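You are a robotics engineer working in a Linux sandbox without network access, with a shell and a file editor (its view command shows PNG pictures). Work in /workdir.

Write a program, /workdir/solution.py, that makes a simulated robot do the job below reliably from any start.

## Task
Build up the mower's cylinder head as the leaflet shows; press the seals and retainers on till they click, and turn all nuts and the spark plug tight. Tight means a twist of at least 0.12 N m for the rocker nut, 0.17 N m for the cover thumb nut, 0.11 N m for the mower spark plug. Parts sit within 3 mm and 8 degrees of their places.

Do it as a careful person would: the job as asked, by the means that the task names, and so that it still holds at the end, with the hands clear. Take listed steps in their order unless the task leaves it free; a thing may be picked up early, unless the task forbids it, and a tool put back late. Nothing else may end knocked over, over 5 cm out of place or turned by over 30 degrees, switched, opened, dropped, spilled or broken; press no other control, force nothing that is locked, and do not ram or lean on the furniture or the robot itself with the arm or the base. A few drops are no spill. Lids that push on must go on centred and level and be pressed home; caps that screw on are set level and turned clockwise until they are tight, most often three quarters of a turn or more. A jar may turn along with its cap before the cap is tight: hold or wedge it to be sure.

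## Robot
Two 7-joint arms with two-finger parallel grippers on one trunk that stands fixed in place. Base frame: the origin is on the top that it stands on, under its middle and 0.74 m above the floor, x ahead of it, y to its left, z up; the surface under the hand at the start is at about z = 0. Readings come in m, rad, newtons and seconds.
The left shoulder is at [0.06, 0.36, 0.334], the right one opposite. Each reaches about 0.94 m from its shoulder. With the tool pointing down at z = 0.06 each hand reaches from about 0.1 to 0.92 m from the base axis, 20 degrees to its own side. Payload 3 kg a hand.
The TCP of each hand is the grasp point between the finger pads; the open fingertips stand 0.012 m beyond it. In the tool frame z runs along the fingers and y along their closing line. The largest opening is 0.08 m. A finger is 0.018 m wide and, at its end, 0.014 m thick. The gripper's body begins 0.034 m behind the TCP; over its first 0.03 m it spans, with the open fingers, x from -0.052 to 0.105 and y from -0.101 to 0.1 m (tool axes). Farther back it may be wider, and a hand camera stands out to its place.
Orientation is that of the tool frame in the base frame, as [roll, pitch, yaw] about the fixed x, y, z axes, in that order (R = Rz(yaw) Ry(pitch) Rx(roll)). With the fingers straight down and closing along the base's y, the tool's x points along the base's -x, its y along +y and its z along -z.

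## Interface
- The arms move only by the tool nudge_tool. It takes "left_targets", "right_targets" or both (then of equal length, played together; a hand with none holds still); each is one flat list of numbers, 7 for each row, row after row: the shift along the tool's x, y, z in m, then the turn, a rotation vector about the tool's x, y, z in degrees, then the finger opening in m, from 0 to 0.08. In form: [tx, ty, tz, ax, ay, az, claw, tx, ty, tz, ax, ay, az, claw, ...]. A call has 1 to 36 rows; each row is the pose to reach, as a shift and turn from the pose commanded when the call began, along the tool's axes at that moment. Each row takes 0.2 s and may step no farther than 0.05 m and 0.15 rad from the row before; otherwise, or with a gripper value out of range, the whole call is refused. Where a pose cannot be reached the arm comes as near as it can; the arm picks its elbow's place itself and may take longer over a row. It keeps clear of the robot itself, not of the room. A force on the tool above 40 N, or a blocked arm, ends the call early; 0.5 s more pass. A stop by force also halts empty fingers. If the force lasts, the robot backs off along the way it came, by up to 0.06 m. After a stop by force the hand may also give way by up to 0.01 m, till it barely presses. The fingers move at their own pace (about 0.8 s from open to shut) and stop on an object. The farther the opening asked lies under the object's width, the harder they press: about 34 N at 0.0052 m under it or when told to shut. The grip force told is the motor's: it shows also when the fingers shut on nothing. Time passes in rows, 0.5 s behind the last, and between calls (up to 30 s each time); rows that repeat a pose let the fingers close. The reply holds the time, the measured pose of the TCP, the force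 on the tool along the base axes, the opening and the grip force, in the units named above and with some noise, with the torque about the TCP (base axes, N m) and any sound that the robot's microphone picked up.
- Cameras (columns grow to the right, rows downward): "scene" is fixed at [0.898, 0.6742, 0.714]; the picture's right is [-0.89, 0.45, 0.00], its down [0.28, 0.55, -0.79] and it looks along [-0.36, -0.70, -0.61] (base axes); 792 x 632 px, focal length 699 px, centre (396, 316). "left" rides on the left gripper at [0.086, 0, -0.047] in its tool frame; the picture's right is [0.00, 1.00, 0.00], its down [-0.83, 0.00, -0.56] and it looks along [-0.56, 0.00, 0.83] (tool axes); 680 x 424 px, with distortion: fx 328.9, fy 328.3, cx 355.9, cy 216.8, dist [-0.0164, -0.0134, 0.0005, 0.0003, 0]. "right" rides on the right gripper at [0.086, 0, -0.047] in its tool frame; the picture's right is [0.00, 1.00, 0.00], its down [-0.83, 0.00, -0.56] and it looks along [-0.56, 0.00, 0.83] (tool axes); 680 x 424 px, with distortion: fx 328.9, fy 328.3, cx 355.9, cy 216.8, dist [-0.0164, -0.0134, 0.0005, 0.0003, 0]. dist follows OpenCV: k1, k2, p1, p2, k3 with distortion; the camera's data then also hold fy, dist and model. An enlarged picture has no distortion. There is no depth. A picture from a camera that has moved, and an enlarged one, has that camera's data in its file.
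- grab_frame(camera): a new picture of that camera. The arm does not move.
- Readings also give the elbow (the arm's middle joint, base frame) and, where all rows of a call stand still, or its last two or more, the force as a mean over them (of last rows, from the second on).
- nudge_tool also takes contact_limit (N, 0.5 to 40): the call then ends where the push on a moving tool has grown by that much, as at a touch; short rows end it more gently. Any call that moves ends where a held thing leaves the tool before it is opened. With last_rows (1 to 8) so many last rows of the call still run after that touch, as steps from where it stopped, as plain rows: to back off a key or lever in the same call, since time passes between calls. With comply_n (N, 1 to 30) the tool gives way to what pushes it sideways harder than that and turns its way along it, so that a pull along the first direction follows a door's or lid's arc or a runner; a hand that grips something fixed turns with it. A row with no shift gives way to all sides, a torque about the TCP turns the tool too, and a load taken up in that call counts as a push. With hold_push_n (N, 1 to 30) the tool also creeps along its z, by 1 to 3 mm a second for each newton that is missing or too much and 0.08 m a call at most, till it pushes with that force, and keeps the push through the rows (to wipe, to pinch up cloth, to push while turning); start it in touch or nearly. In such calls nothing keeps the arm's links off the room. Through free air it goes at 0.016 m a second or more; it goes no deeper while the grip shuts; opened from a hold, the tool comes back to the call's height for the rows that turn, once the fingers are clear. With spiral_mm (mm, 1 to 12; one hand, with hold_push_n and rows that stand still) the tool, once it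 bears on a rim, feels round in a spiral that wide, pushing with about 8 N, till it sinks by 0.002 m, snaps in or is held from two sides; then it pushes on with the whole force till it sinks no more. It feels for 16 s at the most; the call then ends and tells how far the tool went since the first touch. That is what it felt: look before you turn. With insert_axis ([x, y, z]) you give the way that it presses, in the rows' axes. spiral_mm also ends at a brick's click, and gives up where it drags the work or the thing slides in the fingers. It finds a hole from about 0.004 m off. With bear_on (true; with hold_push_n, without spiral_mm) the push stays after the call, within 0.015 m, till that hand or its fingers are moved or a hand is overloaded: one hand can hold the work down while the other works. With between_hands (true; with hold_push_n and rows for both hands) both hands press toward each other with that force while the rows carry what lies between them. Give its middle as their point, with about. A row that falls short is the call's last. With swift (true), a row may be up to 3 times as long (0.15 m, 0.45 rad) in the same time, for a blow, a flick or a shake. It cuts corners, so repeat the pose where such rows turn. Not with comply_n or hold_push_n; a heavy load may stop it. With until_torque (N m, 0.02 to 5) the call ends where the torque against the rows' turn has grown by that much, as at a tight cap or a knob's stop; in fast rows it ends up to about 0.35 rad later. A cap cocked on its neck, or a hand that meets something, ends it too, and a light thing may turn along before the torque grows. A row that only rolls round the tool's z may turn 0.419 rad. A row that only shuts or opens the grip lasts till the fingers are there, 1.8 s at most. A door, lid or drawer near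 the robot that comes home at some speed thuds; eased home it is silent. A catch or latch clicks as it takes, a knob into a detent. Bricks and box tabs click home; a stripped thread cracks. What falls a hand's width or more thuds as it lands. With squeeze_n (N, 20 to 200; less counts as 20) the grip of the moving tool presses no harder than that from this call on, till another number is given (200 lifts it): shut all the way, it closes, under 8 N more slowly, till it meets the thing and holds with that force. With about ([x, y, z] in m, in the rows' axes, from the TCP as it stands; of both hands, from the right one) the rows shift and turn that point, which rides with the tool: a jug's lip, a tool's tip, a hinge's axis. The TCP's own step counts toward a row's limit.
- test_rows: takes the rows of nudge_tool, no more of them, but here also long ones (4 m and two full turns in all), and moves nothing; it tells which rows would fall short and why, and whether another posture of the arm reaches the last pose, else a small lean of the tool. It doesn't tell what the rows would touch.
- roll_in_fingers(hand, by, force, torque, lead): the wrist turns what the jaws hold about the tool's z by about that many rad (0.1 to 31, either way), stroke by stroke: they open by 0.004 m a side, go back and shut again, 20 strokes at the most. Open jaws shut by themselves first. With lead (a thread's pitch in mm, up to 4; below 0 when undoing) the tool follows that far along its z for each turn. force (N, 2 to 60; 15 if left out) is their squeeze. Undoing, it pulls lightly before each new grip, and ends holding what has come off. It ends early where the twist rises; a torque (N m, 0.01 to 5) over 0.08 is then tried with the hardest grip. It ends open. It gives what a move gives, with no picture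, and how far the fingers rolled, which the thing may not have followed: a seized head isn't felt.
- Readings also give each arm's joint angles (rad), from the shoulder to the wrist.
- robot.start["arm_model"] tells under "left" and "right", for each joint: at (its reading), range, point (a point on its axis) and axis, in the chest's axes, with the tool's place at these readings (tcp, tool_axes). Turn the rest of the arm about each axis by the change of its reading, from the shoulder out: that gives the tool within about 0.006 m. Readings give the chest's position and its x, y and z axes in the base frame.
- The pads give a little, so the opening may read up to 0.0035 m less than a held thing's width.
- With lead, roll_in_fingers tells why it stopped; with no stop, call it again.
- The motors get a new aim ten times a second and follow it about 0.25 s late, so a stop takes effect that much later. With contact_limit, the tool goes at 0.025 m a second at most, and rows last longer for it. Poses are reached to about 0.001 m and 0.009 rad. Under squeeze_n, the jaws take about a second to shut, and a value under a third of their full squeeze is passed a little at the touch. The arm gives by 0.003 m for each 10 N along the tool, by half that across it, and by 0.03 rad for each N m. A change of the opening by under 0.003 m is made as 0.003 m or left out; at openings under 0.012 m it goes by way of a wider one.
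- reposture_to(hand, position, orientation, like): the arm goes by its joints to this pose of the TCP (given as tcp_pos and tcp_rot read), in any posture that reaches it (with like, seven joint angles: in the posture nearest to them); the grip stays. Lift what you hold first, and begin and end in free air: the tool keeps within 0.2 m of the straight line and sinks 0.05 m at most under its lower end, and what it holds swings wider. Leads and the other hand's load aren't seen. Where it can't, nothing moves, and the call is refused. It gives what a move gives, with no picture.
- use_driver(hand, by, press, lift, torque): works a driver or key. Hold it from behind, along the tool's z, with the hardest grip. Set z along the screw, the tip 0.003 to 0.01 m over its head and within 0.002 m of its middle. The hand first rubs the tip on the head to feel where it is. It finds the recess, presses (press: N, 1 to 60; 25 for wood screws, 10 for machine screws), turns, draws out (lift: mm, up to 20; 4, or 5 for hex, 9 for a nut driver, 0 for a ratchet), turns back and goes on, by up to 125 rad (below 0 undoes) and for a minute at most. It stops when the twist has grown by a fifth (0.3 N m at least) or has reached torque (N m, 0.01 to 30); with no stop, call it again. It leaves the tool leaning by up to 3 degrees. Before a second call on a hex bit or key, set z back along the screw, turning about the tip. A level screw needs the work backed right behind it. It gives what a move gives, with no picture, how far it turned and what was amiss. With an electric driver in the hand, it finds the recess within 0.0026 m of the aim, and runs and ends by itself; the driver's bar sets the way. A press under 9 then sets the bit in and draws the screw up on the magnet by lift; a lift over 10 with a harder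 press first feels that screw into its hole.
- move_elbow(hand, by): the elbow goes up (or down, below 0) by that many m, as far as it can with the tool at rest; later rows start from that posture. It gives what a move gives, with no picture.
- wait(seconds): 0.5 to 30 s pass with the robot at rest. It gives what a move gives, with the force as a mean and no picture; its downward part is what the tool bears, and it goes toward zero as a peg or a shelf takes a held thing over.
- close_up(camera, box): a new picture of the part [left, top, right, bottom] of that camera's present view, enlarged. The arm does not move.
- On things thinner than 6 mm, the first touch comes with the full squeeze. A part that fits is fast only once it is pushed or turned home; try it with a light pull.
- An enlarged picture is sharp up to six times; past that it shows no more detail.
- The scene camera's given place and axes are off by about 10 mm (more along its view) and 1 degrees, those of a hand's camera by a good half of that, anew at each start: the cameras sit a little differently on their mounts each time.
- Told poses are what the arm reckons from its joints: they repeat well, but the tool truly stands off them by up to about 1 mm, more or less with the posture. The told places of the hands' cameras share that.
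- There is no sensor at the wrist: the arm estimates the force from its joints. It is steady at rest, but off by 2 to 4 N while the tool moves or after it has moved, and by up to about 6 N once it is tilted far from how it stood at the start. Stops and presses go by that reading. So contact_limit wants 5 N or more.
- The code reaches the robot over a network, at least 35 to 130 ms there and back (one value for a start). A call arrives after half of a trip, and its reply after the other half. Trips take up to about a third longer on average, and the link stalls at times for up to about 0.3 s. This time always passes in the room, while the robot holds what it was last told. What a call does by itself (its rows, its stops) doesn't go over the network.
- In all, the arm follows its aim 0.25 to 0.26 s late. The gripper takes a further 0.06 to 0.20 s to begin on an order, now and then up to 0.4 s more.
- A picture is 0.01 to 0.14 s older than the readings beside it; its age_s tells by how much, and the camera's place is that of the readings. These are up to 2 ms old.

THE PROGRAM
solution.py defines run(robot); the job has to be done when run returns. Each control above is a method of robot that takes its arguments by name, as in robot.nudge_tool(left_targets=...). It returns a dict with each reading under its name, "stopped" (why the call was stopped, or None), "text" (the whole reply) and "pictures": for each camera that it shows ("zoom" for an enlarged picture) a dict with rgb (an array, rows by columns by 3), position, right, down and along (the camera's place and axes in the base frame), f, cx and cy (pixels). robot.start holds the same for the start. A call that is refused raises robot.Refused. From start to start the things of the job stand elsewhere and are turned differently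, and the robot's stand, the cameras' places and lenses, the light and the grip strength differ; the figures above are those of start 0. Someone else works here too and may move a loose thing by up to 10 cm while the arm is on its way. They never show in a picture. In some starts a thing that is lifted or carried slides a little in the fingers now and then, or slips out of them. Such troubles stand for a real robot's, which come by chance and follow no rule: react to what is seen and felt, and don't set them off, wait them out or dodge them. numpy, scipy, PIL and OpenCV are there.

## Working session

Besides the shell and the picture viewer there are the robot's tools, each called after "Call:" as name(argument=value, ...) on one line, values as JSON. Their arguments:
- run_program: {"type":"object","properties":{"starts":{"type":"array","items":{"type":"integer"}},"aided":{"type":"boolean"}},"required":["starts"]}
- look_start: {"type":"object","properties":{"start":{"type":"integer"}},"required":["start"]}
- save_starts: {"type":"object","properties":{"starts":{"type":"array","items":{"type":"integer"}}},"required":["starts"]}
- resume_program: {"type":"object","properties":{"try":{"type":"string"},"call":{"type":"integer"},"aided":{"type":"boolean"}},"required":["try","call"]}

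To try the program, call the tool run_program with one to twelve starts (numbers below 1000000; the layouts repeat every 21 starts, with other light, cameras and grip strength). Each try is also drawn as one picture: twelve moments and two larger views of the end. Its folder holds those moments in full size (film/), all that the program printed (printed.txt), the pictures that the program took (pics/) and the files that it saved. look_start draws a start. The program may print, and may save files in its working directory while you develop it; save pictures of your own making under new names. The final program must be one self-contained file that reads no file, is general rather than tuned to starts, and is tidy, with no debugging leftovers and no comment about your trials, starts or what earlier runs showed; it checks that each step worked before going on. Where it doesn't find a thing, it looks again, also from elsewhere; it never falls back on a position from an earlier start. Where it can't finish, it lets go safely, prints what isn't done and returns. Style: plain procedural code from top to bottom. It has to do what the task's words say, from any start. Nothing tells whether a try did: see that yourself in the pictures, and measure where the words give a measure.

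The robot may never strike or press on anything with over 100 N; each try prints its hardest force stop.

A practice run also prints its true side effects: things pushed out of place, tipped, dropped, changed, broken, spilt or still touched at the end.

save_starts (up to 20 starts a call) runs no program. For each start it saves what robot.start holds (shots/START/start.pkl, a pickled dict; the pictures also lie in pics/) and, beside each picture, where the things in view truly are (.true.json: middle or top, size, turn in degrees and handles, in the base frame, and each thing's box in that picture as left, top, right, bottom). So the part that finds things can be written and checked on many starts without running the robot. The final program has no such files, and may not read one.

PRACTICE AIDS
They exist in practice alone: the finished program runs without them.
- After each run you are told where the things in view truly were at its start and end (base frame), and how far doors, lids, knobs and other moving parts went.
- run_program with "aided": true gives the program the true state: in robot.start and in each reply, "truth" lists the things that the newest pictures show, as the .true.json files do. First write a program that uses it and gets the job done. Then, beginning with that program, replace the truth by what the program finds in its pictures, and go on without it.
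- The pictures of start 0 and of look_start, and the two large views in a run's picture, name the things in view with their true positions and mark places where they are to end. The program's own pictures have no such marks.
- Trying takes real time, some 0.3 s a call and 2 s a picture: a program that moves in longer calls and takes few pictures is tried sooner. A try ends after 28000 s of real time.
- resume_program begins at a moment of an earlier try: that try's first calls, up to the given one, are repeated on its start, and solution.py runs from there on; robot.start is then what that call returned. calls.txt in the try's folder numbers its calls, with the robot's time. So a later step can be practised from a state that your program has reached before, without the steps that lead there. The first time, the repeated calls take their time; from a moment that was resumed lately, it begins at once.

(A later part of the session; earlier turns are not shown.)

```bash
cd /workdir; cat src/c_*.py src/d_*.py
```

```text
# ---------------------------------------------------------------- pictures and outlines

def camera_pose(shot):
    frame = np.eye(4)
    frame[:3, :3] = Rotation.from_matrix(np.array([shot['right'], shot['down'], shot['along']]).T).as_matrix()
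    frame[:3, 3] = np.multiply(shot['position'], 1000)
    return frame


def eye_of(shot):
    return shot['tool'] @ state['mount'][shot['hand']]


def project(shot, points, eye=None):
    seen = apply(inv(eye_of(shot) if eye is None else eye), points)
    x, y = seen[..., 0] / np.maximum(seen[..., 2], 1), seen[..., 1] / np.maximum(seen[..., 2], 1)
    k1, k2, p1, p2, k3 = shot.get('dist', np.zeros(5))
    r = np.minimum(x * x + y * y, 2)
    gain = 1 + r * (k1 + r * (k2 + r * k3))
    x, y = x * gain + 2 * p1 * x * y + p2 * (r + 2 * x * x), y * gain + p1 * (r + 2 * y * y) + 2 * p2 * x * y
    return np.stack([shot['f'] * x + shot['cx'], shot.get('fy', shot['f']) * y + shot['cy']], -1) - 0.5


def picture(hand, points=None):
    """A picture from a hand's camera, enlarged so that the points fill it if there are any."""
    if points is None:
        shot = act('grab_frame', camera=hand)['pictures'][hand]
    else:
        lens = dict(state['lens'][hand], hand=hand, tool=tcp(hand))
        size = np.array(lens['rgb'].shape[1::-1], float)
        seen = np.clip(project(lens, points), 0, size)
        half = size / 2 * np.clip(((seen.max(0) - seen.min(0)) / size).max(), 1 / 6, 1)
        middle = np.clip((seen.max(0) + seen.min(0)) / 2, half, size - half)
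        corners = np.clip([middle - half, middle + half], 0, size)
        shot = act('close_up', camera=hand, box=corners.ravel().tolist())['pictures']['zoom']
    shot = dict(shot, hand=hand, wide=points is None, opening=width(hand),
                tool=camera_pose(shot) @ inv(state['told mount'][hand]))
    shot['call'] = state['robot'].n  #dev
    shot['smooth'] = cv2.GaussianBlur(shot['rgb'].astype(np.float32), (0, 0), 1.0)
    return shot


def around(kind, frame, margin):
    """The corners of a box round a thing."""
    pieces = solids(SHAPES[kind])
    points = np.vstack([piece['points'] for piece in pieces])
    low = [*points.min(0), min(piece['bottom'] for piece in pieces)]
    high = [*points.max(0), max(piece['top'] for piece in pieces)]
    ends = zip(np.subtract(low, margin), np.add(high, margin))
    return apply(frame, np.stack(np.meshgrid(*ends), -1).reshape(-1, 3))


def outline(shot, kind, frame, others=()):
    """The edges of a thing that a picture should show: points, directions and weights in its frame."""
    eye = place_of(eye_of(shot))
    local = apply(inv(frame), eye)
    found = []
    for piece in SHAPES[kind]:
        points, normals, edges = piece['points'], piece['normals'], piece['edges']
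        facing = ((local[:2] - points) * normals).sum(1)
        near = facing > 0
        along = at_height(normals[:, ::-1] * [-1, 1], 0)
        length = norm(np.roll(points, 1, 0) - np.roll(points, -1, 0), axis=1) / 2
        above = local[2] > piece['top']
        if edges == 'hole':
            rim = np.where(near[:, None], at_height(points, piece['top']),
                           at_height(piece['far_points'], piece['far_top']))
            found.append((rim, along, 2 * length * above, at_height(points, piece['top'])))
            continue
        top, bottom = piece['top'] - piece['bevel'], piece['bottom']
        if edges in ('outline', 'top'):
            shown = (near != above) | (above and edges == 'top' and not piece['bevel'])
            found.append((at_height(points, top), along, length * shown, at_height(points, piece['top'])))
        if edges == 'outline':
            rim = at_height(points, bottom)
            found.append((rim, along, length * (near != (local[2] < bottom)), rim))
        if edges in ('outline', 'sides') and top - bottom > 4:
            count = int((top - bottom) // 2)
            for i in np.flatnonzero(near != np.roll(near, 1)):
                graze = points[i if abs(facing[i]) < abs(facing[i - 1]) else i - 1]
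                wall = at_height(np.tile(graze, (count, 1)), np.linspace(bottom + 1, top - 1, count))
                slant = norm(local[:2] - graze) / norm(local - wall[0])
                found.append((wall, np.tile([0, 0, 1], (count, 1)), np.full(count, 2 * slant), wall))
    points, along, weights, tests = (np.concatenate(column) for column in zip(*found))
    keep = weights > 0
    points, along, weights, tests = points[keep], along[keep], weights[keep], apply(frame, tests[keep])
    pixels = project(shot, apply(frame, points))
    keep = (pixels > 4).all(1) & (pixels < np.array(shot['rgb'].shape[1::-1]) - 5).all(1)
    blockers = [(SHAPES[kind], frame), (fingers(shot['opening']), shot['tool'])]
    for shape, where in blockers + [(SHAPES[thing['kind']], thing['pose']) for thing in others]:
        keep[keep] = ~hidden(tests[keep], eye, shape, where)
    return points[keep], along[keep], weights[keep]


def drawn(shot, frame, points, along):
    """Where outline points lie in a picture, and the normals of the outline there."""
    pixels = project(shot, apply(frame, points))
    tangent = project(shot, apply(frame, points + 0.1 * along)) - pixels
    return pixels, tangent[:, ::-1] * [1, -1] / (norm(tangent, axis=1, keepdims=True) + 1e-9)


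def edge_field(shot):
    """For each pixel the doubled direction of its edge, as a complex number no longer than one."""
    if 'field' not in shot:
        slope = sum(cv2.Sobel(shot['smooth'], cv2.CV_32F, *axis) * unit for axis, unit in (((1, 0), 1), ((0, 1), 1j))) / 8
        power = (np.abs(slope) ** 2).sum(2)
        shot['grain'] = float(np.sqrt(np.median(power)))
        shot['field'] = ((slope ** 2).sum(2) / (power + np.sqrt(power) * 5 + (2 * shot['grain'] + 0.7) ** 2)).astype(np.complex64)
    return shot['field']


def slide(shot, pixels, normals, weights, span):
    """The shift in the picture at which an outline lies best on edges, and how well."""
    span = int(span)
    field = np.pad(edge_field(shot), span)
    score = np.zeros((2 * span + 1,) * 2, np.float32)
    wanted = (normals[:, 0] - 1j * normals[:, 1]) ** 2 * weights / (weights.sum() + 1e-9)
    for (u, v), direction in zip(pixels.round().astype(int), wanted.astype(np.complex64)):
        score += (field[v:v + 2 * span + 1, u:u + 2 * span + 1] * direction).real
    score = cv2.GaussianBlur(score, (0, 0), 0.8)
    v, u = np.unravel_index(score.argmax(), score.shape)
    return np.array([u - span, v - span]), score[v, u]


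def nearest_edges(shot, pixels, normals, reach):
    """The distance along each normal to the edge that suits best, and how far that can be trusted."""
    edge_field(shot)
    steps = np.arange(-reach - 2, reach + 2.01, 0.5)
    profile = 0
    for aside in (-1.5, 0, 1.5):
        spots = ((pixels + aside * normals[:, ::-1] * [-1, 1])[:, None] + steps[:, None] * normals[:, None])
        profile = profile + cv2.remap(shot['smooth'], spots.astype(np.float32), None, cv2.INTER_LINEAR,
                                      borderMode=cv2.BORDER_REPLICATE) / 3
    slope, steps = norm(profile[:, 4:] - profile[:, :-4], axis=2) / 2, steps[2:-2]
    peak = np.pad((slope[:, 1:-1] >= slope[:, :-2]) & (slope[:, 1:-1] > slope[:, 2:]), ((0, 0), (1, 1)))
    best = np.clip((slope * peak * np.exp(-0.5 * (steps / reach) ** 2)).argmax(1), 1, len(steps) - 2)
    rows = np.arange(len(best))
    before, top, after = (slope[rows, best + k] for k in (-1, 0, 1))
    offsets = steps[best] + 0.25 * np.clip((before - after) / np.minimum(before - 2 * top + after, -1e-6), -1, 1)
    return offsets, np.clip(top / (shot['grain'] + 0.5) - 1, 0, 1) * peak[rows, best]


def pixel_scale(shot, frame):
    """Pixels for each mm at a pose."""
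    return shot['f'] / max(apply(inv(eye_of(shot)), place_of(frame))[2], 30)


def fit(shots, kind, guess, spread, search=0, pivot=None, others=(), mount_spread=(0,) * 6):
    """Lays a thing's outline on the edges in the pictures. Gives its pose and the share that is matched.

    spread is the doubt about the guess along and about the axes of pivot, search the distance
    within which the outline is first looked for. With mount_spread the camera is fitted as well.
    """
    hand = shots[0]['hand']
    pivot = guess if pivot is None else pivot
    body, mount = inv(pivot) @ guess, state['mount'][hand]
    spread = np.array([*spread, *mount_spread], float)
    free = np.flatnonzero(spread)
    change = np.zeros(12)
    frame, match = guess, 0.0
    for round_number, reach in enumerate((8, 6, 4, 3, 2.5, 2.5)):
        slopes, misses, trusts, matched, total = [], [], [], 0, 0
        for shot in shots:
            points, along, weights = outline(shot, kind, frame, others)
            if len(points) < 6:
                continue
            pixels, normals = drawn(shot, frame, points, along)
            shift = np.zeros(2)
            if search and round_number == 0:
                shift = slide(shot, pixels, normals, weights, min(search * pixel_scale(shot, frame), 110) + 2)[0]
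            offsets, trust = nearest_edges(shot, pixels + shift, normals, reach)
            columns = []
            for index in free:
                probe = change + 0.01 * (np.arange(12) == index)
                moved = project(shot, apply(pivot @ small(probe) @ body, points), shot['tool'] @ mount @ small(probe[6:]))
                columns.append(((moved - pixels) * normals).sum(1) / 0.01 * spread[index])
            slopes.append(np.stack(columns, 1))
            misses.append(offsets + normals @ shift)
            trusts.append(trust * weights * 30 / weights.sum())
            aligned = (edge_field(shot)[tuple(pixels.round().astype(int)[:, ::-1].T)]
                       * (normals[:, 0] - 1j * normals[:, 1]) ** 2).real > 0.08
            matched += (weights * aligned * (trust > 0) * (np.abs(offsets) < 2)).sum()
            total += weights.sum()
        if not slopes:
            return guess, 0.0
        slopes, misses, trusts = np.vstack(slopes), np.concatenate(misses), np.concatenate(trusts)
        step = np.zeros(len(free))
        widest = max(reach / 2, np.abs(misses).mean())
        for softness in np.geomspace(widest, max(0.7, reach / 6), 8):
            weighted = slopes.T * trusts / (1 + ((misses - slopes @ step) / softness) ** 2)
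            step = np.linalg.solve(weighted @ slopes + np.eye(len(free)), weighted @ misses - change[free] / spread[free])
        change[free] += step * spread[free]
        frame, match = pivot @ small(change) @ body, matched / total
        state['mount'][hand] = mount @ small(change[6:])
    return frame, match


def best_yaw(shot, kind, frame, turns, search):
    """The pose among some turns about the vertical whose outline lies best on edges."""
    scores = []
    for turn in turns:
        turned = pose(*place_of(frame), turn) @ pose(*-place_of(frame)) @ frame
        points, along, weights = outline(shot, kind, turned)
        score = slide(shot, *drawn(shot, turned, points, along), weights, search * pixel_scale(shot, frame) + 2)[1]
        scores.append((score, turn, turned))
    return max(scores, key=lambda entry: entry[:2])[2]


# ---------------------------------------------------------------- finding things

# How things look from above: colour, the height of their foot over the table, the turns to try.
LOOKS = {
    'head': ('grey', DECK, range(-40, 41, 5)),
    'cover': ('neutral', 0, range(-90, 90, 10)),
    'gasket': ('warm', 16, range(-90, 90, 10)),
    'rack': ('warm', 0, range(-90, 90, 10)),
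    'plate': ('warm', 0, range(-90, 90, 15)),
    'rocker': ('red', 0, range(-180, 180, 15)),
    'spring': ('blue', 0, [0]),
    'retainer': ('warm', 0, [0]),
    'thumb nut': ('neutral', 0, [0]),
    'rocker nut': ('neutral', 0, [0]),
    'seal': ('green', 0, [0]),
}
ROUND = ('spring', 'retainer', 'thumb nut', 'rocker nut', 'seal')
SOCKETS = [('pushrod', -49.5, 8), ('pushrod', -8.7, 8), ('plug', 44.3, 26)]  # along the rack, and foot height


def begin(robot):
    state.clear()
    state.update(robot.start, robot=robot, things=[], fitted=[], fixed=[], head={}, sockets=list(SOCKETS),
                 load=None, clicked=False, table_tint={})
    state['lens'] = {hand: robot.start['pictures'][hand] for hand in HANDS}
    state['opening'] = {hand: min(80, width(hand)) for hand in HANDS}
    state['told mount'] = {hand: inv(tcp(hand)) @ camera_pose(state['lens'][hand]) for hand in HANDS}
    state['mount'] = dict(state['told mount'])


def aim(hand, target, distance, yaw, tilt):
    """The tool pose from which the camera looks at a point."""
    turned = tool(yaw=yaw, tilt=tilt)
    return pose(*(target - apply(turned @ state['mount'][hand], [0, 0, distance]))) @ turned


def look_down(hand, x, y, height, tilt=28):
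    """Brings the camera over a spot, or as near to it as the arm reaches."""
    turned = tool(tilt=tilt)
    goal = pose(*([x, y, height] - place_of(turned @ state['mount'][hand]))) @ turned
    outward = (place_of(goal) - shoulder(hand))[:2]
    for _ in range(40):
        if stretch(hand, goal) > 660 or not reachable(hand, goal):
            goal = pose(*((-10 if stretch(hand, goal) > 500 else 10) * outward / norm(outward))) @ goal
    travel(hand, goal, 80, height=min(230, goal[2, 3]))
    raise_elbow(hand)


def table_height(hand):
    return state['head'][hand][2, 3] - DECK if hand in state['head'] else 0.0


def tints(shot):
    """Red against green, green against blue and brightness of each pixel, less those of the table."""
    red, green, blue = np.moveaxis(np.log(shot['smooth'] + 4), 2, 0)
    tint = np.dstack([red - green, green - blue, (red + green + blue) / 3])
    if shot['wide']:
        pixels = project(shot, np.mgrid[330:680:6, -480:480:6, 0:1].reshape(3, -1).T).round().astype(int)
        pixels = pixels[(pixels >= 0).all(1) & (pixels < tint.shape[1::-1]).all(1)]
        if len(pixels) > 300:
            state['table_tint'][shot['hand']] = np.median(tint[pixels[:, 1], pixels[:, 0]], 0)
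    return tint - state['table_tint'][shot['hand']].astype(np.float32)


def coloured(shot, colour):
    """How surely each pixel is of a colour, from 0 to 1."""
    if colour in shot:
        return shot[colour]
    tint = shot['tint'] = shot['tint'] if 'tint' in shot else tints(shot)
    hue, spread, least, most = {'blue': (-127, 30, 0.4, 9), 'green': (160, 30, 0.25, 9), 'red': (0, 25, 0.3, 9),
                                'warm': (78, 30, 0.15, 9)}.get(colour, (-135, 35, 0.09, 0.4))
    strength = np.hypot(tint[..., 0], tint[..., 1])
    sure = np.abs(wrap(np.degrees(np.arctan2(tint[..., 1], tint[..., 0])) - hue)) < spread
    if colour == 'grey':
        sure &= tint[..., 2] > -0.2
    shot[colour] = (sure * (strength < most) * np.clip(2 * strength / least - 1.5, 0, 1)).astype(np.float32)
    return shot[colour]


def stencil(kind, turn, cell):
    """A filter that answers to a thing's upper face in its colour with another colour round it."""
    points = apply(pose(yaw=turn), at_height(SHAPES[kind][0]['points'], 0))[:, :2] / cell
    half = int(np.abs(points).max() + 9 / cell) + 2
    face = np.zeros((2 * half + 1,) * 2, np.uint8)
    cv2.fillConvexPoly(face, ((points[:, ::-1] + half) * 16).round().astype(np.int32), 1, shift=4)
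    away = cv2.distanceTransform(1 - face, cv2.DIST_L2, 3) * cell
    band = (away > 2.5) & (away < 8)
    return (face / face.sum() - band / band.sum()).astype(np.float32)


def candidates(shot, kind, reach):
    """Poses under the camera at which a picture has a patch like the thing, the best first."""
    colour, foot, turns = LOOKS[kind]
    foot += table_height(shot['hand'])
    face = SHAPES[kind][0]
    size = np.abs(face['points']).max()
    cell = 1.0 if size < 20 else 2.0 if size < 50 else 3.0
    steps = np.arange(-reach - size, reach + size, cell)
    xs, ys = place_of(eye_of(shot))[:2, None] + steps
    height = foot + (face['top'] if face['top'] - face['bottom'] < 20 else 0.7 * face['top'])
    spots = np.stack(np.meshgrid(xs, ys, [height], indexing='ij'), -1)[:, :, 0]
    patch = cv2.remap(coloured(shot, colour), project(shot, spots).astype(np.float32), None, cv2.INTER_LINEAR)
    answers = np.array([cv2.filter2D(patch, -1, stencil(kind, turn, cell)) for turn in turns])
    score, found = answers.max(0), []
    while score.max() > 0.3 and len(found) < 12:
        i, j = np.unravel_index(score.argmax(), score.shape)
        if np.hypot(steps[i], steps[j]) < reach:
            found.append(pose(xs[i], ys[j], foot, turns[answers[:, i, j].argmax()]))
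        cv2.circle(score, (int(j), int(i)), int(1.2 * size / cell), 0, -1)
    return found


def silhouette(shot, pieces, frame):
    mask = np.zeros(shot['rgb'].shape[:2], np.uint8)
    for piece in pieces:
        rims = np.vstack([at_height(piece['points'], piece[z]) for z in ('top', 'bottom')])
        pixels = np.clip(project(shot, apply(frame, rims)), -2000, 2000)
        cv2.fillConvexPoly(mask, cv2.convexHull((pixels * 16).astype(np.int32)), 1, shift=4)
    return mask


def centre_on_colour(shot, kind, frame, search):
    """Shifts a thing to where its colour fills its outline best and stays out of the band round it."""
    scale = pixel_scale(shot, frame)
    body = silhouette(shot, SHAPES[kind][:1], frame)
    away = cv2.distanceTransform(1 - silhouette(shot, solids(SHAPES[kind]), frame), cv2.DIST_L2, 3) / scale
    band = (away > 1) & (away < 7)
    if not body.any() or not band.any():
        return frame, 0.0
    u, v, wide, high = cv2.boundingRect(band.astype(np.uint8) | body)
    kernel = (body / body.sum() - band / band.sum()).astype(np.float32)[v:v + high, u:u + wide]
    span = int(search * scale)
    patch = np.pad(coloured(shot, LOOKS[kind][0]), span)[v:v + high + 2 * span, u:u + wide + 2 * span]
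    _, likeness, _, best = cv2.minMaxLoc(cv2.matchTemplate(patch, kernel, cv2.TM_CCORR))
    pixels = project(shot, apply(frame, [0, 0, SHAPES[kind][0]['top']]) + np.eye(3) * [1, 1, 0])
    shift = np.linalg.solve((pixels[:2] - pixels[2]).T, np.subtract(best, span))
    return pose(*shift) @ frame, likeness


def in_view(shot, frame, things, itself=None):
    """Whether a picture has a free view of a small thing at a pose."""
    points = apply(frame, at_height(box(-9, 9, -9, 9), 14))
    pixels, eye = project(shot, points), place_of(eye_of(shot))
    blockers = [(fingers(shot['opening']), shot['tool'])] + [(SHAPES[t['kind']], t['pose']) for t in things if t is not itself]
    return ((pixels > 12).all() and (pixels < np.array(shot['rgb'].shape[1::-1]) - 12).all()
            and not any(hidden(points, eye, shape, where).sum() > 1 for shape, where in blockers))


def fixtures(hand):
    """The head with what is fitted to it, and the other things that stay where they are."""
    head = state['head'][hand]
    return ([dict(kind='head', pose=head)] + state['fixed']
            + [dict(kind=kind, pose=head @ seat) for kind, seat in state['fitted']])


def obstacles(hand, *apart):
    return [thing for thing in fixtures(hand) + state['things'] if not any(thing is other for other in apart)]


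def distance(one, other):
    return norm(place_of(one['pose'])[:2] - place_of(other['pose'])[:2])


def room(frame, things):
    """How far the middle of a thing's foot is from other things."""
    return clearance(place_of(frame)[None] + [0, 0, 2], things)


def recognise(shot, kind, guess, others):
    """The thing that a picture from above shows near a guess, with a measure of how sure that is."""
    turns = range(-12, 13, 4) if len(LOOKS[kind][2]) > 1 else [0]
    frame, likeness = max((centre_on_colour(shot, kind, guess @ pose(yaw=turn), 18) for turn in turns),
                          key=lambda entry: entry[1])
    frame, match = fit([shot], kind, frame, (1.5, 1.5, 0, 0, 0, 3 * (len(turns) > 1)), others=others)
    if kind == 'rack':
        plug = pose(0, *SOCKETS[-1][1:])
        frame = max((frame, frame @ pose(yaw=180)), key=lambda rack: np.sum(
            shot['tint'][..., 2] * silhouette(shot, SHAPES['plug'], rack @ plug)))
    return dict(kind=kind, pose=frame, sure=likeness * match)


def belongings(thing):
    """What goes with a thing: the rack's load and the gasket's board."""
    if thing['kind'] == 'rack':
        return [dict(kind=socket[0], pose=thing['pose'] @ pose(0, *socket[1:]), socket=socket)
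                for socket in state['sockets']]
    if thing['kind'] == 'gasket':
        return [dict(kind='board', pose=raised(thing['pose'], -LOOKS['gasket'][1]))]
    return []


def scan(shots):
    """Renews the list of loose things wherever the pictures look down on the table."""
    fixed = fixtures(shots[0]['hand'])
    pool = []
    for thing in (thing for thing in state['things'] if thing['kind'] in LOOKS):
        views = [shot for shot in shots if in_view(shot, thing['pose'], fixed + state['things'], thing)]
        faces = [coloured(shot, LOOKS[thing['kind']][0])[silhouette(shot, SHAPES[thing['kind']][:1], thing['pose']) > 0]
                 for shot in views]
        if not views or max(face.mean() for face in faces) > 0.3:
            pool.append(dict(thing, sure=min(thing['sure'], 0.5)))
    things = []
    for kinds in (('cover', 'gasket', 'rack'), ('plate', 'rocker'), ROUND):
        known = fixed + things
        rivals = [thing for thing in pool if thing['kind'] in kinds]
        for shot in shots:
            for kind in (kind for kind in kinds if kind in state['wanted'] or kind == 'rack'):
                for guess in candidates(shot, kind, 0.62 * eye_of(shot)[2, 3]):
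                    if guess[0, 3] < 720 and in_view(shot, guess, known) and room(guess, known) > 0:
                        rivals.append(recognise(shot, kind, guess, known))
        for thing in sorted(rivals, key=lambda rival: -rival['sure']):
            if thing['sure'] > 0.33 and room(thing['pose'], fixed + things) > 5:
                things += [thing] + belongings(thing)
    state['things'] = things
    note('scan', ' '.join('%s(%.0f,%.0f)' % (t['kind'], *t['pose'][:2, 3]) for t in things))  #dev


def find_head():
    """Looks down from high up until the head is seen. Gives its pose and that picture."""
    for x, y in ((430, 0), (480, 150), (480, -100)):
        look_down('left', x, y, 500, 32)
        shot = picture('left')
        fits = [fit([shot], 'head', guess, (8, 8, 0, 0, 0, 4), 8) for guess in candidates(shot, 'head', 260)[:2]]
        head, match = max(fits, key=lambda entry: entry[1], default=(None, 0))
        note('head', match)  #dev
        if match > 0.5:
            return head, shot
    raise Trouble('the cylinder head is not to be seen')


def calibrate(hand, head):
    """Views the head from all round, to learn where it is for this arm and how the camera sits."""
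    marks = apply(head, np.vstack([at_height(HEXAGON, 0) * 1.25, [(110, 0, -25)], at_height(box(-30, 0, -30, 30), 50)]))
    shots = []
    for reach, yaw, tilt in ((260, 0, 34), (185, 0, 0), (190, 45, 10), (185, -50, 3), (230, -100, 20), (185, -150, 5)):
        travel(hand, aim(hand, place_of(head) + [10, 0, 0], reach, yaw * SIDE[hand], tilt), 80, height=200)
        act('wait', seconds=0.5)
        shots.append(picture(hand, marks))
    for search in (15, 3):
        head, match = fit(shots, 'head', head, (10, 10, 5, 0, 0, 3), search, mount_spread=(5, 5, 5, 0.7, 0.7, 0.7))
    note('calibrated', hand, head[:3, 3], yaw_of(head), match)  #dev
    if match < 0.6:
        state['mount'][hand] = state['told mount'][hand]
        return False
    state['head'][hand] = head
    return True


def find_leaflet(shot):
    """The leaflet stands behind the head, leaning back."""
    foot = state['head']['left'] @ pose(-120, 0, -DECK)
    foot[1, 3] = 0
    frame = best_yaw(shot, 'leaflet', foot @ pose(pitch=63), range(-16, 17, 2), 90)
    frame = fit([shot], 'leaflet', frame, (40, 40, 0, 0, 0, 0), 90, pivot=foot)[0]
    frame, match = fit([shot], 'leaflet', frame, (5, 5, 0, 0, 2, 2), pivot=pose(*place_of(frame), yaw_of(frame)))
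    note('leaflet', frame[:3, 3], yaw_of(frame), match)  #dev
    return dict(kind='leaflet', pose=frame)


def overview(hand, shift=0):
    """Pictures of one arm's half of the table."""
    use(hand)
    shots = []
    for x, y in ((380, 290), (540, 230)):
        look_down(hand, x + abs(shift) / 2, state['head'][hand][1, 3] + (y + shift) * SIDE[hand], 440)
        shots.append(picture(hand))
    return shots


def survey():
    """Measures the head with both arms and lists the things on the table."""
    use('left')
    head, first = find_head()
    shots = []
    for hand in ('right', 'left'):
        use(hand)
        if not any(calibrate(hand, head) for _ in range(2)):
            raise Trouble('the head could not be measured with the %s camera' % hand)
        shots += overview(hand)
    state['fixed'].append(find_leaflet(first))
    scan(shots)
```

```bash
cd /workdir; cat src/e_*.py
```

```text
# ---------------------------------------------------------------- taking parts

# grip: height of the TCP over the part's foot. width: what the jaws read on it. The others are heights
# of the foot over the deck: where it can first touch, where the hand gets it, and where it belongs.
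PARTS = {
    'seal': dict(grip=14, width=13.6, entry=44, rest=8, seat=6),
    'spring': dict(grip=30, width=23.6, entry=44, rest=2, seat=0),
    'retainer': dict(grip=14.5, width=23.3, entry=44, rest=28.5, seat=27),
    'plate': dict(grip=22, width=5.2, entry=61, rest=9.5, seat=0),
    'pushrod': dict(grip=87, width=5.3, entry=3, rest=-49.5, seat=-50.5),
    'rocker': dict(grip=14, width=20.6, entry=61, rest=39, seat=39),
    'rocker nut': dict(grip=14, width=16.7, entry=61, rest=60, seat=54),
    'gasket': dict(grip=12.5, width=10.9, entry=20, rest=23, seat=0),
    'cover': dict(grip=93, width=25.2, entry=69, rest=4, seat=4),
    'thumb nut': dict(grip=32, width=21.5, entry=17, rest=15, seat=8),
    'plug': dict(grip=48, width=12, entry=-24.6, rest=-29.3, seat=-35.3),
}
TURNED = ('plate', 'rocker', 'gasket', 'cover')  # parts whose turn about the vertical matters
PLUG_TILT = 35  # the hand leans away from the cover while it holds the plug


def grips(kind, awkward):
    """Tool poses in a part's frame, each with a cost. Awkward ones only serve to move it aside."""
    height = PARTS[kind]['grip']
    yaws = (0, 180) if kind in ('plate', 'rocker') else range(-180, 180, 10)
    if kind == 'gasket':
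        return [(tool(54 * strip, along, height - 12 - lean / 8, 90 * s, lean=-lean * strip * s) @ pose(z=-12),
                 abs(along) / 4 + 2 * (strip != s) + lean)
                for strip in BOTH for s in BOTH for along in (0, 12, -12, 24, -24) for lean in (0, 5, 10, 15, 25)]
    if awkward:
        return [(tool(z=max(height, 16) - 7 + rise, yaw=yaw, tilt=tilt) @ pose(aside, 0, -7),
                 abs(tilt) / 8 + abs(aside) + rise)
                for yaw in yaws for tilt in (0, 15, -15, 30, -30, 45) for aside in (0, 4, -4) for rise in (0, 2, 4)]
    if kind == 'plate':
        return [(tool(4, 0, height, yaw), 0) for yaw in yaws]  # off the middle, to pass the posts
    tilts = {'pushrod': (0, 10, 20, 30, 40), 'cover': (0, 8, 16, 24), 'plug': (PLUG_TILT, PLUG_TILT + 8)}.get(kind, (0,))
    return [(tool(z=height, yaw=yaw, tilt=tilt), (tilt - tilts[0]) / 5 + (kind == 'cover') * abs(abs(yaw) - 90) / 20)
            for yaw in yaws for tilt in tilts]


def gripper_room(frame, opening, things):
    """How far the open gripper at a pose stays from things; nothing if it would be on the table."""
    points = apply(frame, np.vstack([skin(fingers(opening)), PALM]))
    return clearance(points, things) * (points[:, 2].min() > 0.3)


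def plan_grip(hand, thing, awkward=False, apart=()):
    """The best way to take a thing: the tool's pose in its frame and the opening, or None."""
    kind, frame = thing['kind'], thing['pose']
    others = [other for other in obstacles(hand, thing, *apart)
              if (distance(other, thing) < 320 or other['kind'] == 'leaflet')
              and not (other['kind'] == 'board' and kind == 'gasket')]
    options = [(cost + abs(wrist_roll(hand, frame @ grip)) / 60, grip) for grip, cost in grips(kind, awkward)
               if reachable(hand, frame @ grip)]
    best, least = None, np.inf
    for cost, grip in sorted(options, key=lambda option: option[0]):
        for margin, extra in ((13, 0), (7, 3)):
            if cost + extra < least:
                opening = PARTS[kind]['width'] + margin
                gap = gripper_room(raised(frame @ grip, max(0, -frame[2, 3])), opening, others)
                if gap > (1.5 if awkward else 2.5) and cost + extra + max(0, 9 - gap) < least:
                    best, least = (grip, opening), cost + extra + max(0, 9 - gap)
    return best


def within_reach(hand, thing):
    return stretch(hand, tool(*place_of(thing['pose']) + [0, 0, PARTS[thing['kind']]['grip']])) < 690


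def forget(thing):
    state['things'] = [other for other in state['things'] if other is not thing]


def look_at(hand, thing):
    """Looks at a thing from straight above. Gives it with its exact pose, or None if it is not there."""
    kind = thing['kind']
    use(hand)
    look_down(hand, *place_of(thing['pose'])[:2] + [35 * ('socket' in thing), 0], 330)
    scan([picture(hand)])
    near = [other for other in state['things'] if other['kind'] == kind and distance(other, thing) < 30]
    if not near:
        return None
    thing = min(near, key=lambda other: distance(other, thing))
    shot = picture(hand, around(kind, thing['pose'], 12))
    spread = (2, 2, 0.3, *[1.5 * ('socket' in thing)] * 2, 8 if kind == 'plug' else 3 * (kind in TURNED))
    fits = [fit([shot], kind, thing['pose'] @ pose(yaw=turn), spread, 6, others=obstacles(hand, thing))
            for turn in {'plate': (0, 180), 'rocker': (0, 180), 'plug': (0, 15, 30, 45)}.get(kind, (0,))]
    frame, match = max(fits, key=lambda entry: entry[1])
    seen('above', shot, kind, frame, match, obstacles(hand, thing), thing['pose'], [f[1] for f in fits])  #dev
    if match < 0.25:
        forget(thing)
        return None
    thing.update(pose=frame, shot=shot, spread=spread)
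    return thing


def carrying_height(kind):
    """A height of the TCP at which a part clears the head and all that is on it."""
    covered = any(fitted == 'cover' for fitted, _ in state['fitted'])
    return DECK + (101 if covered else 69) + PARTS[kind]['grip'] + 18


def gripping(hand, kind):
    return state['opening'][hand] == 0 and abs(width(hand) - PARTS[kind]['width']) < 2.6


def check_grip(hand, kind):
    if not gripping(hand, kind):
        raise Trouble('the %s is not in the hand' % kind)


def close_on(hand, kind, goal):
    """Lowers the open fingers round a part and shuts them."""
    move(hand, raised(goal, 28))
    if feel(hand, goal, 8) and feel(hand, goal, 8) and not alike(tcp(hand), goal, 2, 2):
        raise Trouble('something is in the way of the %s' % kind)
    settle(hand, goal)
    if not alike(tcp(hand), goal, 2.5, 2):
        raise Trouble('the hand does not get down to the %s' % kind)
    jaws(hand, 0)
    note('shut', kind, width(hand), state[hand + '_grasp_force'], place_of(inv(goal) @ tcp(hand)))  #dev
    check_grip(hand, kind)


def take(hand, thing, grip, opening):
    """Takes a thing that was just looked at and lifts it. It is then the load."""
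    kind, frame, others = thing['kind'], thing['pose'], obstacles(hand, thing)
    travel(hand, raised(frame @ grip, 50), opening, carrying_height('thumb nut'))
    shot = picture(hand, around(kind, frame, 10))
    if 'shot' in thing and (in_view(shot, frame, others) or 'socket' in thing):
        there, match = fit([shot], kind, frame, thing['spread'], 4, others=others)
        seen('before', shot, kind, there, match, others, frame)  #dev
        if match < 0.35 or norm(place_of(there) - place_of(frame)) > (6 if 'socket' in thing else 4):
            raise Trouble('the %s is no longer where it was' % kind)
        frame = fit([thing['shot'], shot], kind, frame, np.add(thing['spread'], [0, 0, 1, 0, 0, 0]), 2, others=others)[0]
        note('both', place_of(frame) - place_of(thing['pose']), place_of(frame))  #dev
    close_on(hand, kind, frame @ grip)
    held = inv(tcp(hand)) @ frame
    held[1, 3] = inv(grip)[1, 3]
    state['load'] = dict(kind=kind, hand=hand, held=held, origin=thing)
    forget(thing)
    if 'socket' in thing:
        state['sockets'].remove(thing['socket'])
    state['fixed'] += [other for other in state['things'] if other['kind'] == 'board' and kind == 'gasket']
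    move(hand, raised(tcp(hand), 45), step=15)
    look_in_hand()


def look_in_hand():
    """Looks how the load lies in the fingers, and takes note if it has moved in them."""
    kind, hand, held = (state['load'][key] for key in ('kind', 'hand', 'held'))
    check_grip(hand, kind)
    shot = picture(hand, around(kind, tcp(hand) @ held, 12))
    pivot, guess, others = shot['tool'] @ pose(z=6), shot['tool'] @ held, fixtures(hand)
    spread = np.array([0.5, 0.5, 1, 0.5, 1.5, 1.5 * (kind in TURNED or kind == 'plug')])
    starts = [raised(guess, -drop) for drop in (0, 3, 6, 9, 12)]
    starts += [pivot @ pose(roll=roll) @ inv(pivot) @ guess for roll in (5, -5, 10, -10) if kind == 'gasket']
    fits = [fit([shot], kind, start, spread, 2.5 if kind == 'pushrod' else 1.5, pivot, others) for start in starts]
    if max(match for _, match in fits) < 0.6:
        starts = [pivot @ pose(pitch=pitch) @ inv(pivot) @ guess for pitch in (0, 8, -8, 16, -16)]
        fits += [fit([shot], kind, start, spread * [3, 1, 4, 2, 2, 1], 8, pivot, others) for start in starts]
    frame, match = max(fits, key=lambda entry: entry[1] + 0.06 * (entry is fits[0]) - 0.003 * angle_between(entry[0], guess))
    seen('in hand', shot, kind, frame, match, others, guess, turn_of(inv(guess) @ frame))  #dev
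    if match < 0.3:
        raise Trouble('the %s does not lie in the hand as it should' % kind)
    if kind == 'pushrod' or not alike(frame, guess, 2.2 if kind in ('spring', 'plug') else 1.3, 2.5):
        state['load']['held'] = inv(shot['tool']) @ frame


def free_place(next_hand, blocked):
    """A pose on the table near the hand where it can stand its load, with room to take it again."""
    kind, hand, held = (state['load'][key] for key in ('kind', 'hand', 'held'))
    things, body, here = obstacles(hand), skin(SHAPES[kind]), dict(pose=tcp(hand) @ held)
    spots = np.mgrid[380:606:25, -475:476:25].reshape(2, -1).T + [0, state['head'][hand][1, 3]]
    for x, y in sorted(spots, key=lambda spot: norm(spot - place_of(here['pose'])[:2])):
        for turn in (0, 45, -45, 90, -90):
            frame = pose(x, y, table_height(hand), yaw_of(here['pose']) + turn)
            thing = dict(kind=kind, pose=frame)
            if (blocked and distance(thing, blocked) < distance(here, blocked) + 45
                    or not within_reach(next_hand, thing) or clearance(apply(frame, body), things) < 25):
                break
            if (reachable(hand, frame @ inv(held)) and gripper_room(raised(frame @ inv(held), 2), 40, things) > 12
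                    and plan_grip(next_hand, thing)):
                return frame
    raise Trouble('there is no free place for the %s' % kind)


def put_down(next_hand, blocked=None):
    """Stands the load on the table, away from the thing that it blocked, or back in its socket."""
    kind, hand, held, origin = (state['load'][key] for key in ('kind', 'hand', 'held', 'origin'))
    frame = origin['pose'] if 'socket' in origin else free_place(next_hand, blocked)
    note('put down', kind, place_of(frame))  #dev
    travel(hand, raised(frame, 38 if 'socket' in origin else 12) @ inv(held), height=carrying_height(kind))
    if 'socket' in origin:
        lower(frame)
        state['sockets'].append(origin['socket'])
    else:
        feel(hand, raised(frame, -2) @ inv(held))
    release(13)
    move(hand, raised(tcp(hand), 60))
    state['things'].append(dict(origin, pose=frame, sure=0.5))


def lower(goal):
    """Lowers the load to a pose, feeling for the hole where it catches. Tells whether it got there."""
    kind, hand, held = (state['load'][key] for key in ('kind', 'hand', 'held'))
    for action in ('feel', 'feel', 'spiral', 'feel', 'spiral', 'feel'):
        if action == 'feel':
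            feel(hand, raised(tcp(hand), goal[2, 3] - 2 - (tcp(hand) @ held)[2, 3]))
        else:
            play_rows(hand, [[0] * 7] * 3, hold_push_n=8, spiral_mm=3, insert_axis=(-tcp(hand)[2, :3]).tolist())
        miss = place_of(tcp(hand) @ held) - place_of(goal)
        note('lowered', action, miss, state[hand + '_ft_force'])  #dev
        check_grip(hand, kind)
        if miss[2] < (3.3 if action == 'spiral' else 2.2):
            return True
        if norm(miss[:2]) > 2.8:
            break
    return False


def release(margin):
    load, state['load'] = state['load'], None
    jaws(load['hand'], PARTS[load['kind']]['width'] + margin)


def movers(thing, hand):
    """The parts that it helps to move if a hand can't take a thing well, the best first."""
    near = [other for other in state['things']
            if other is not thing and other['kind'] in PARTS and distance(other, thing) < 260]
    near.sort(key=lambda other: distance(other, thing))
    yield from (other for other in near if plan_grip(hand, thing, apart=[other]))
    yield thing
    yield from (other for other in near if plan_grip(hand, thing, True, [other]))


def make_room(thing, next_hand):
    """Moves a part to where a hand can take it well, or else a part that is in its way."""
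    for mover in (mover for mover in movers(thing, next_hand) if mover['kind'] not in ('gasket', 'pushrod', 'plug')):
        for hand in sorted(HANDS, key=lambda hand: -SIDE[hand] * mover['pose'][1, 3]):
            if plan_grip(hand, mover, True):
                note('make room', mover['kind'], hand)  #dev
                goal = (next_hand, None) if mover is thing else (hand, thing)
                mover = look_at(hand, mover)
                plan = mover and plan_grip(hand, mover, True)
                if plan:
                    take(hand, mover, *plan)
                    put_down(*goal)
                return
    raise Trouble('there is no way to get hold of the %s' % thing['kind'])


def fetch(hand, kind):
    """Finds a part of a kind and takes it."""
    shifts = [0, -130, 130]
    for _ in range(8):
        known = [thing for thing in state['things'] if thing['kind'] == kind]
        if not known and not shifts:
            break
        if not known:
            shift = shifts.pop(0)
            scan(overview(other_hand(hand), shift) + overview(hand, shift))
            continue
        known.sort(key=lambda thing: (plan_grip(hand, thing) is None, -SIDE[hand] * thing['pose'][1, 3]))
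        thing = look_at(hand, known[0]) if within_reach(hand, known[0]) else known[0]
        if thing is not None:
            plan = within_reach(hand, thing) and 'shot' in thing and plan_grip(hand, thing)
            if plan:
                note('plan', kind, yaw_of(thing['pose'] @ plan[0]), angle_between(tool(), plan[0]), plan[1])  #dev
                take(hand, thing, *plan)
                return
            make_room(thing, hand)
    raise Trouble('no %s is to be found' % kind)
```

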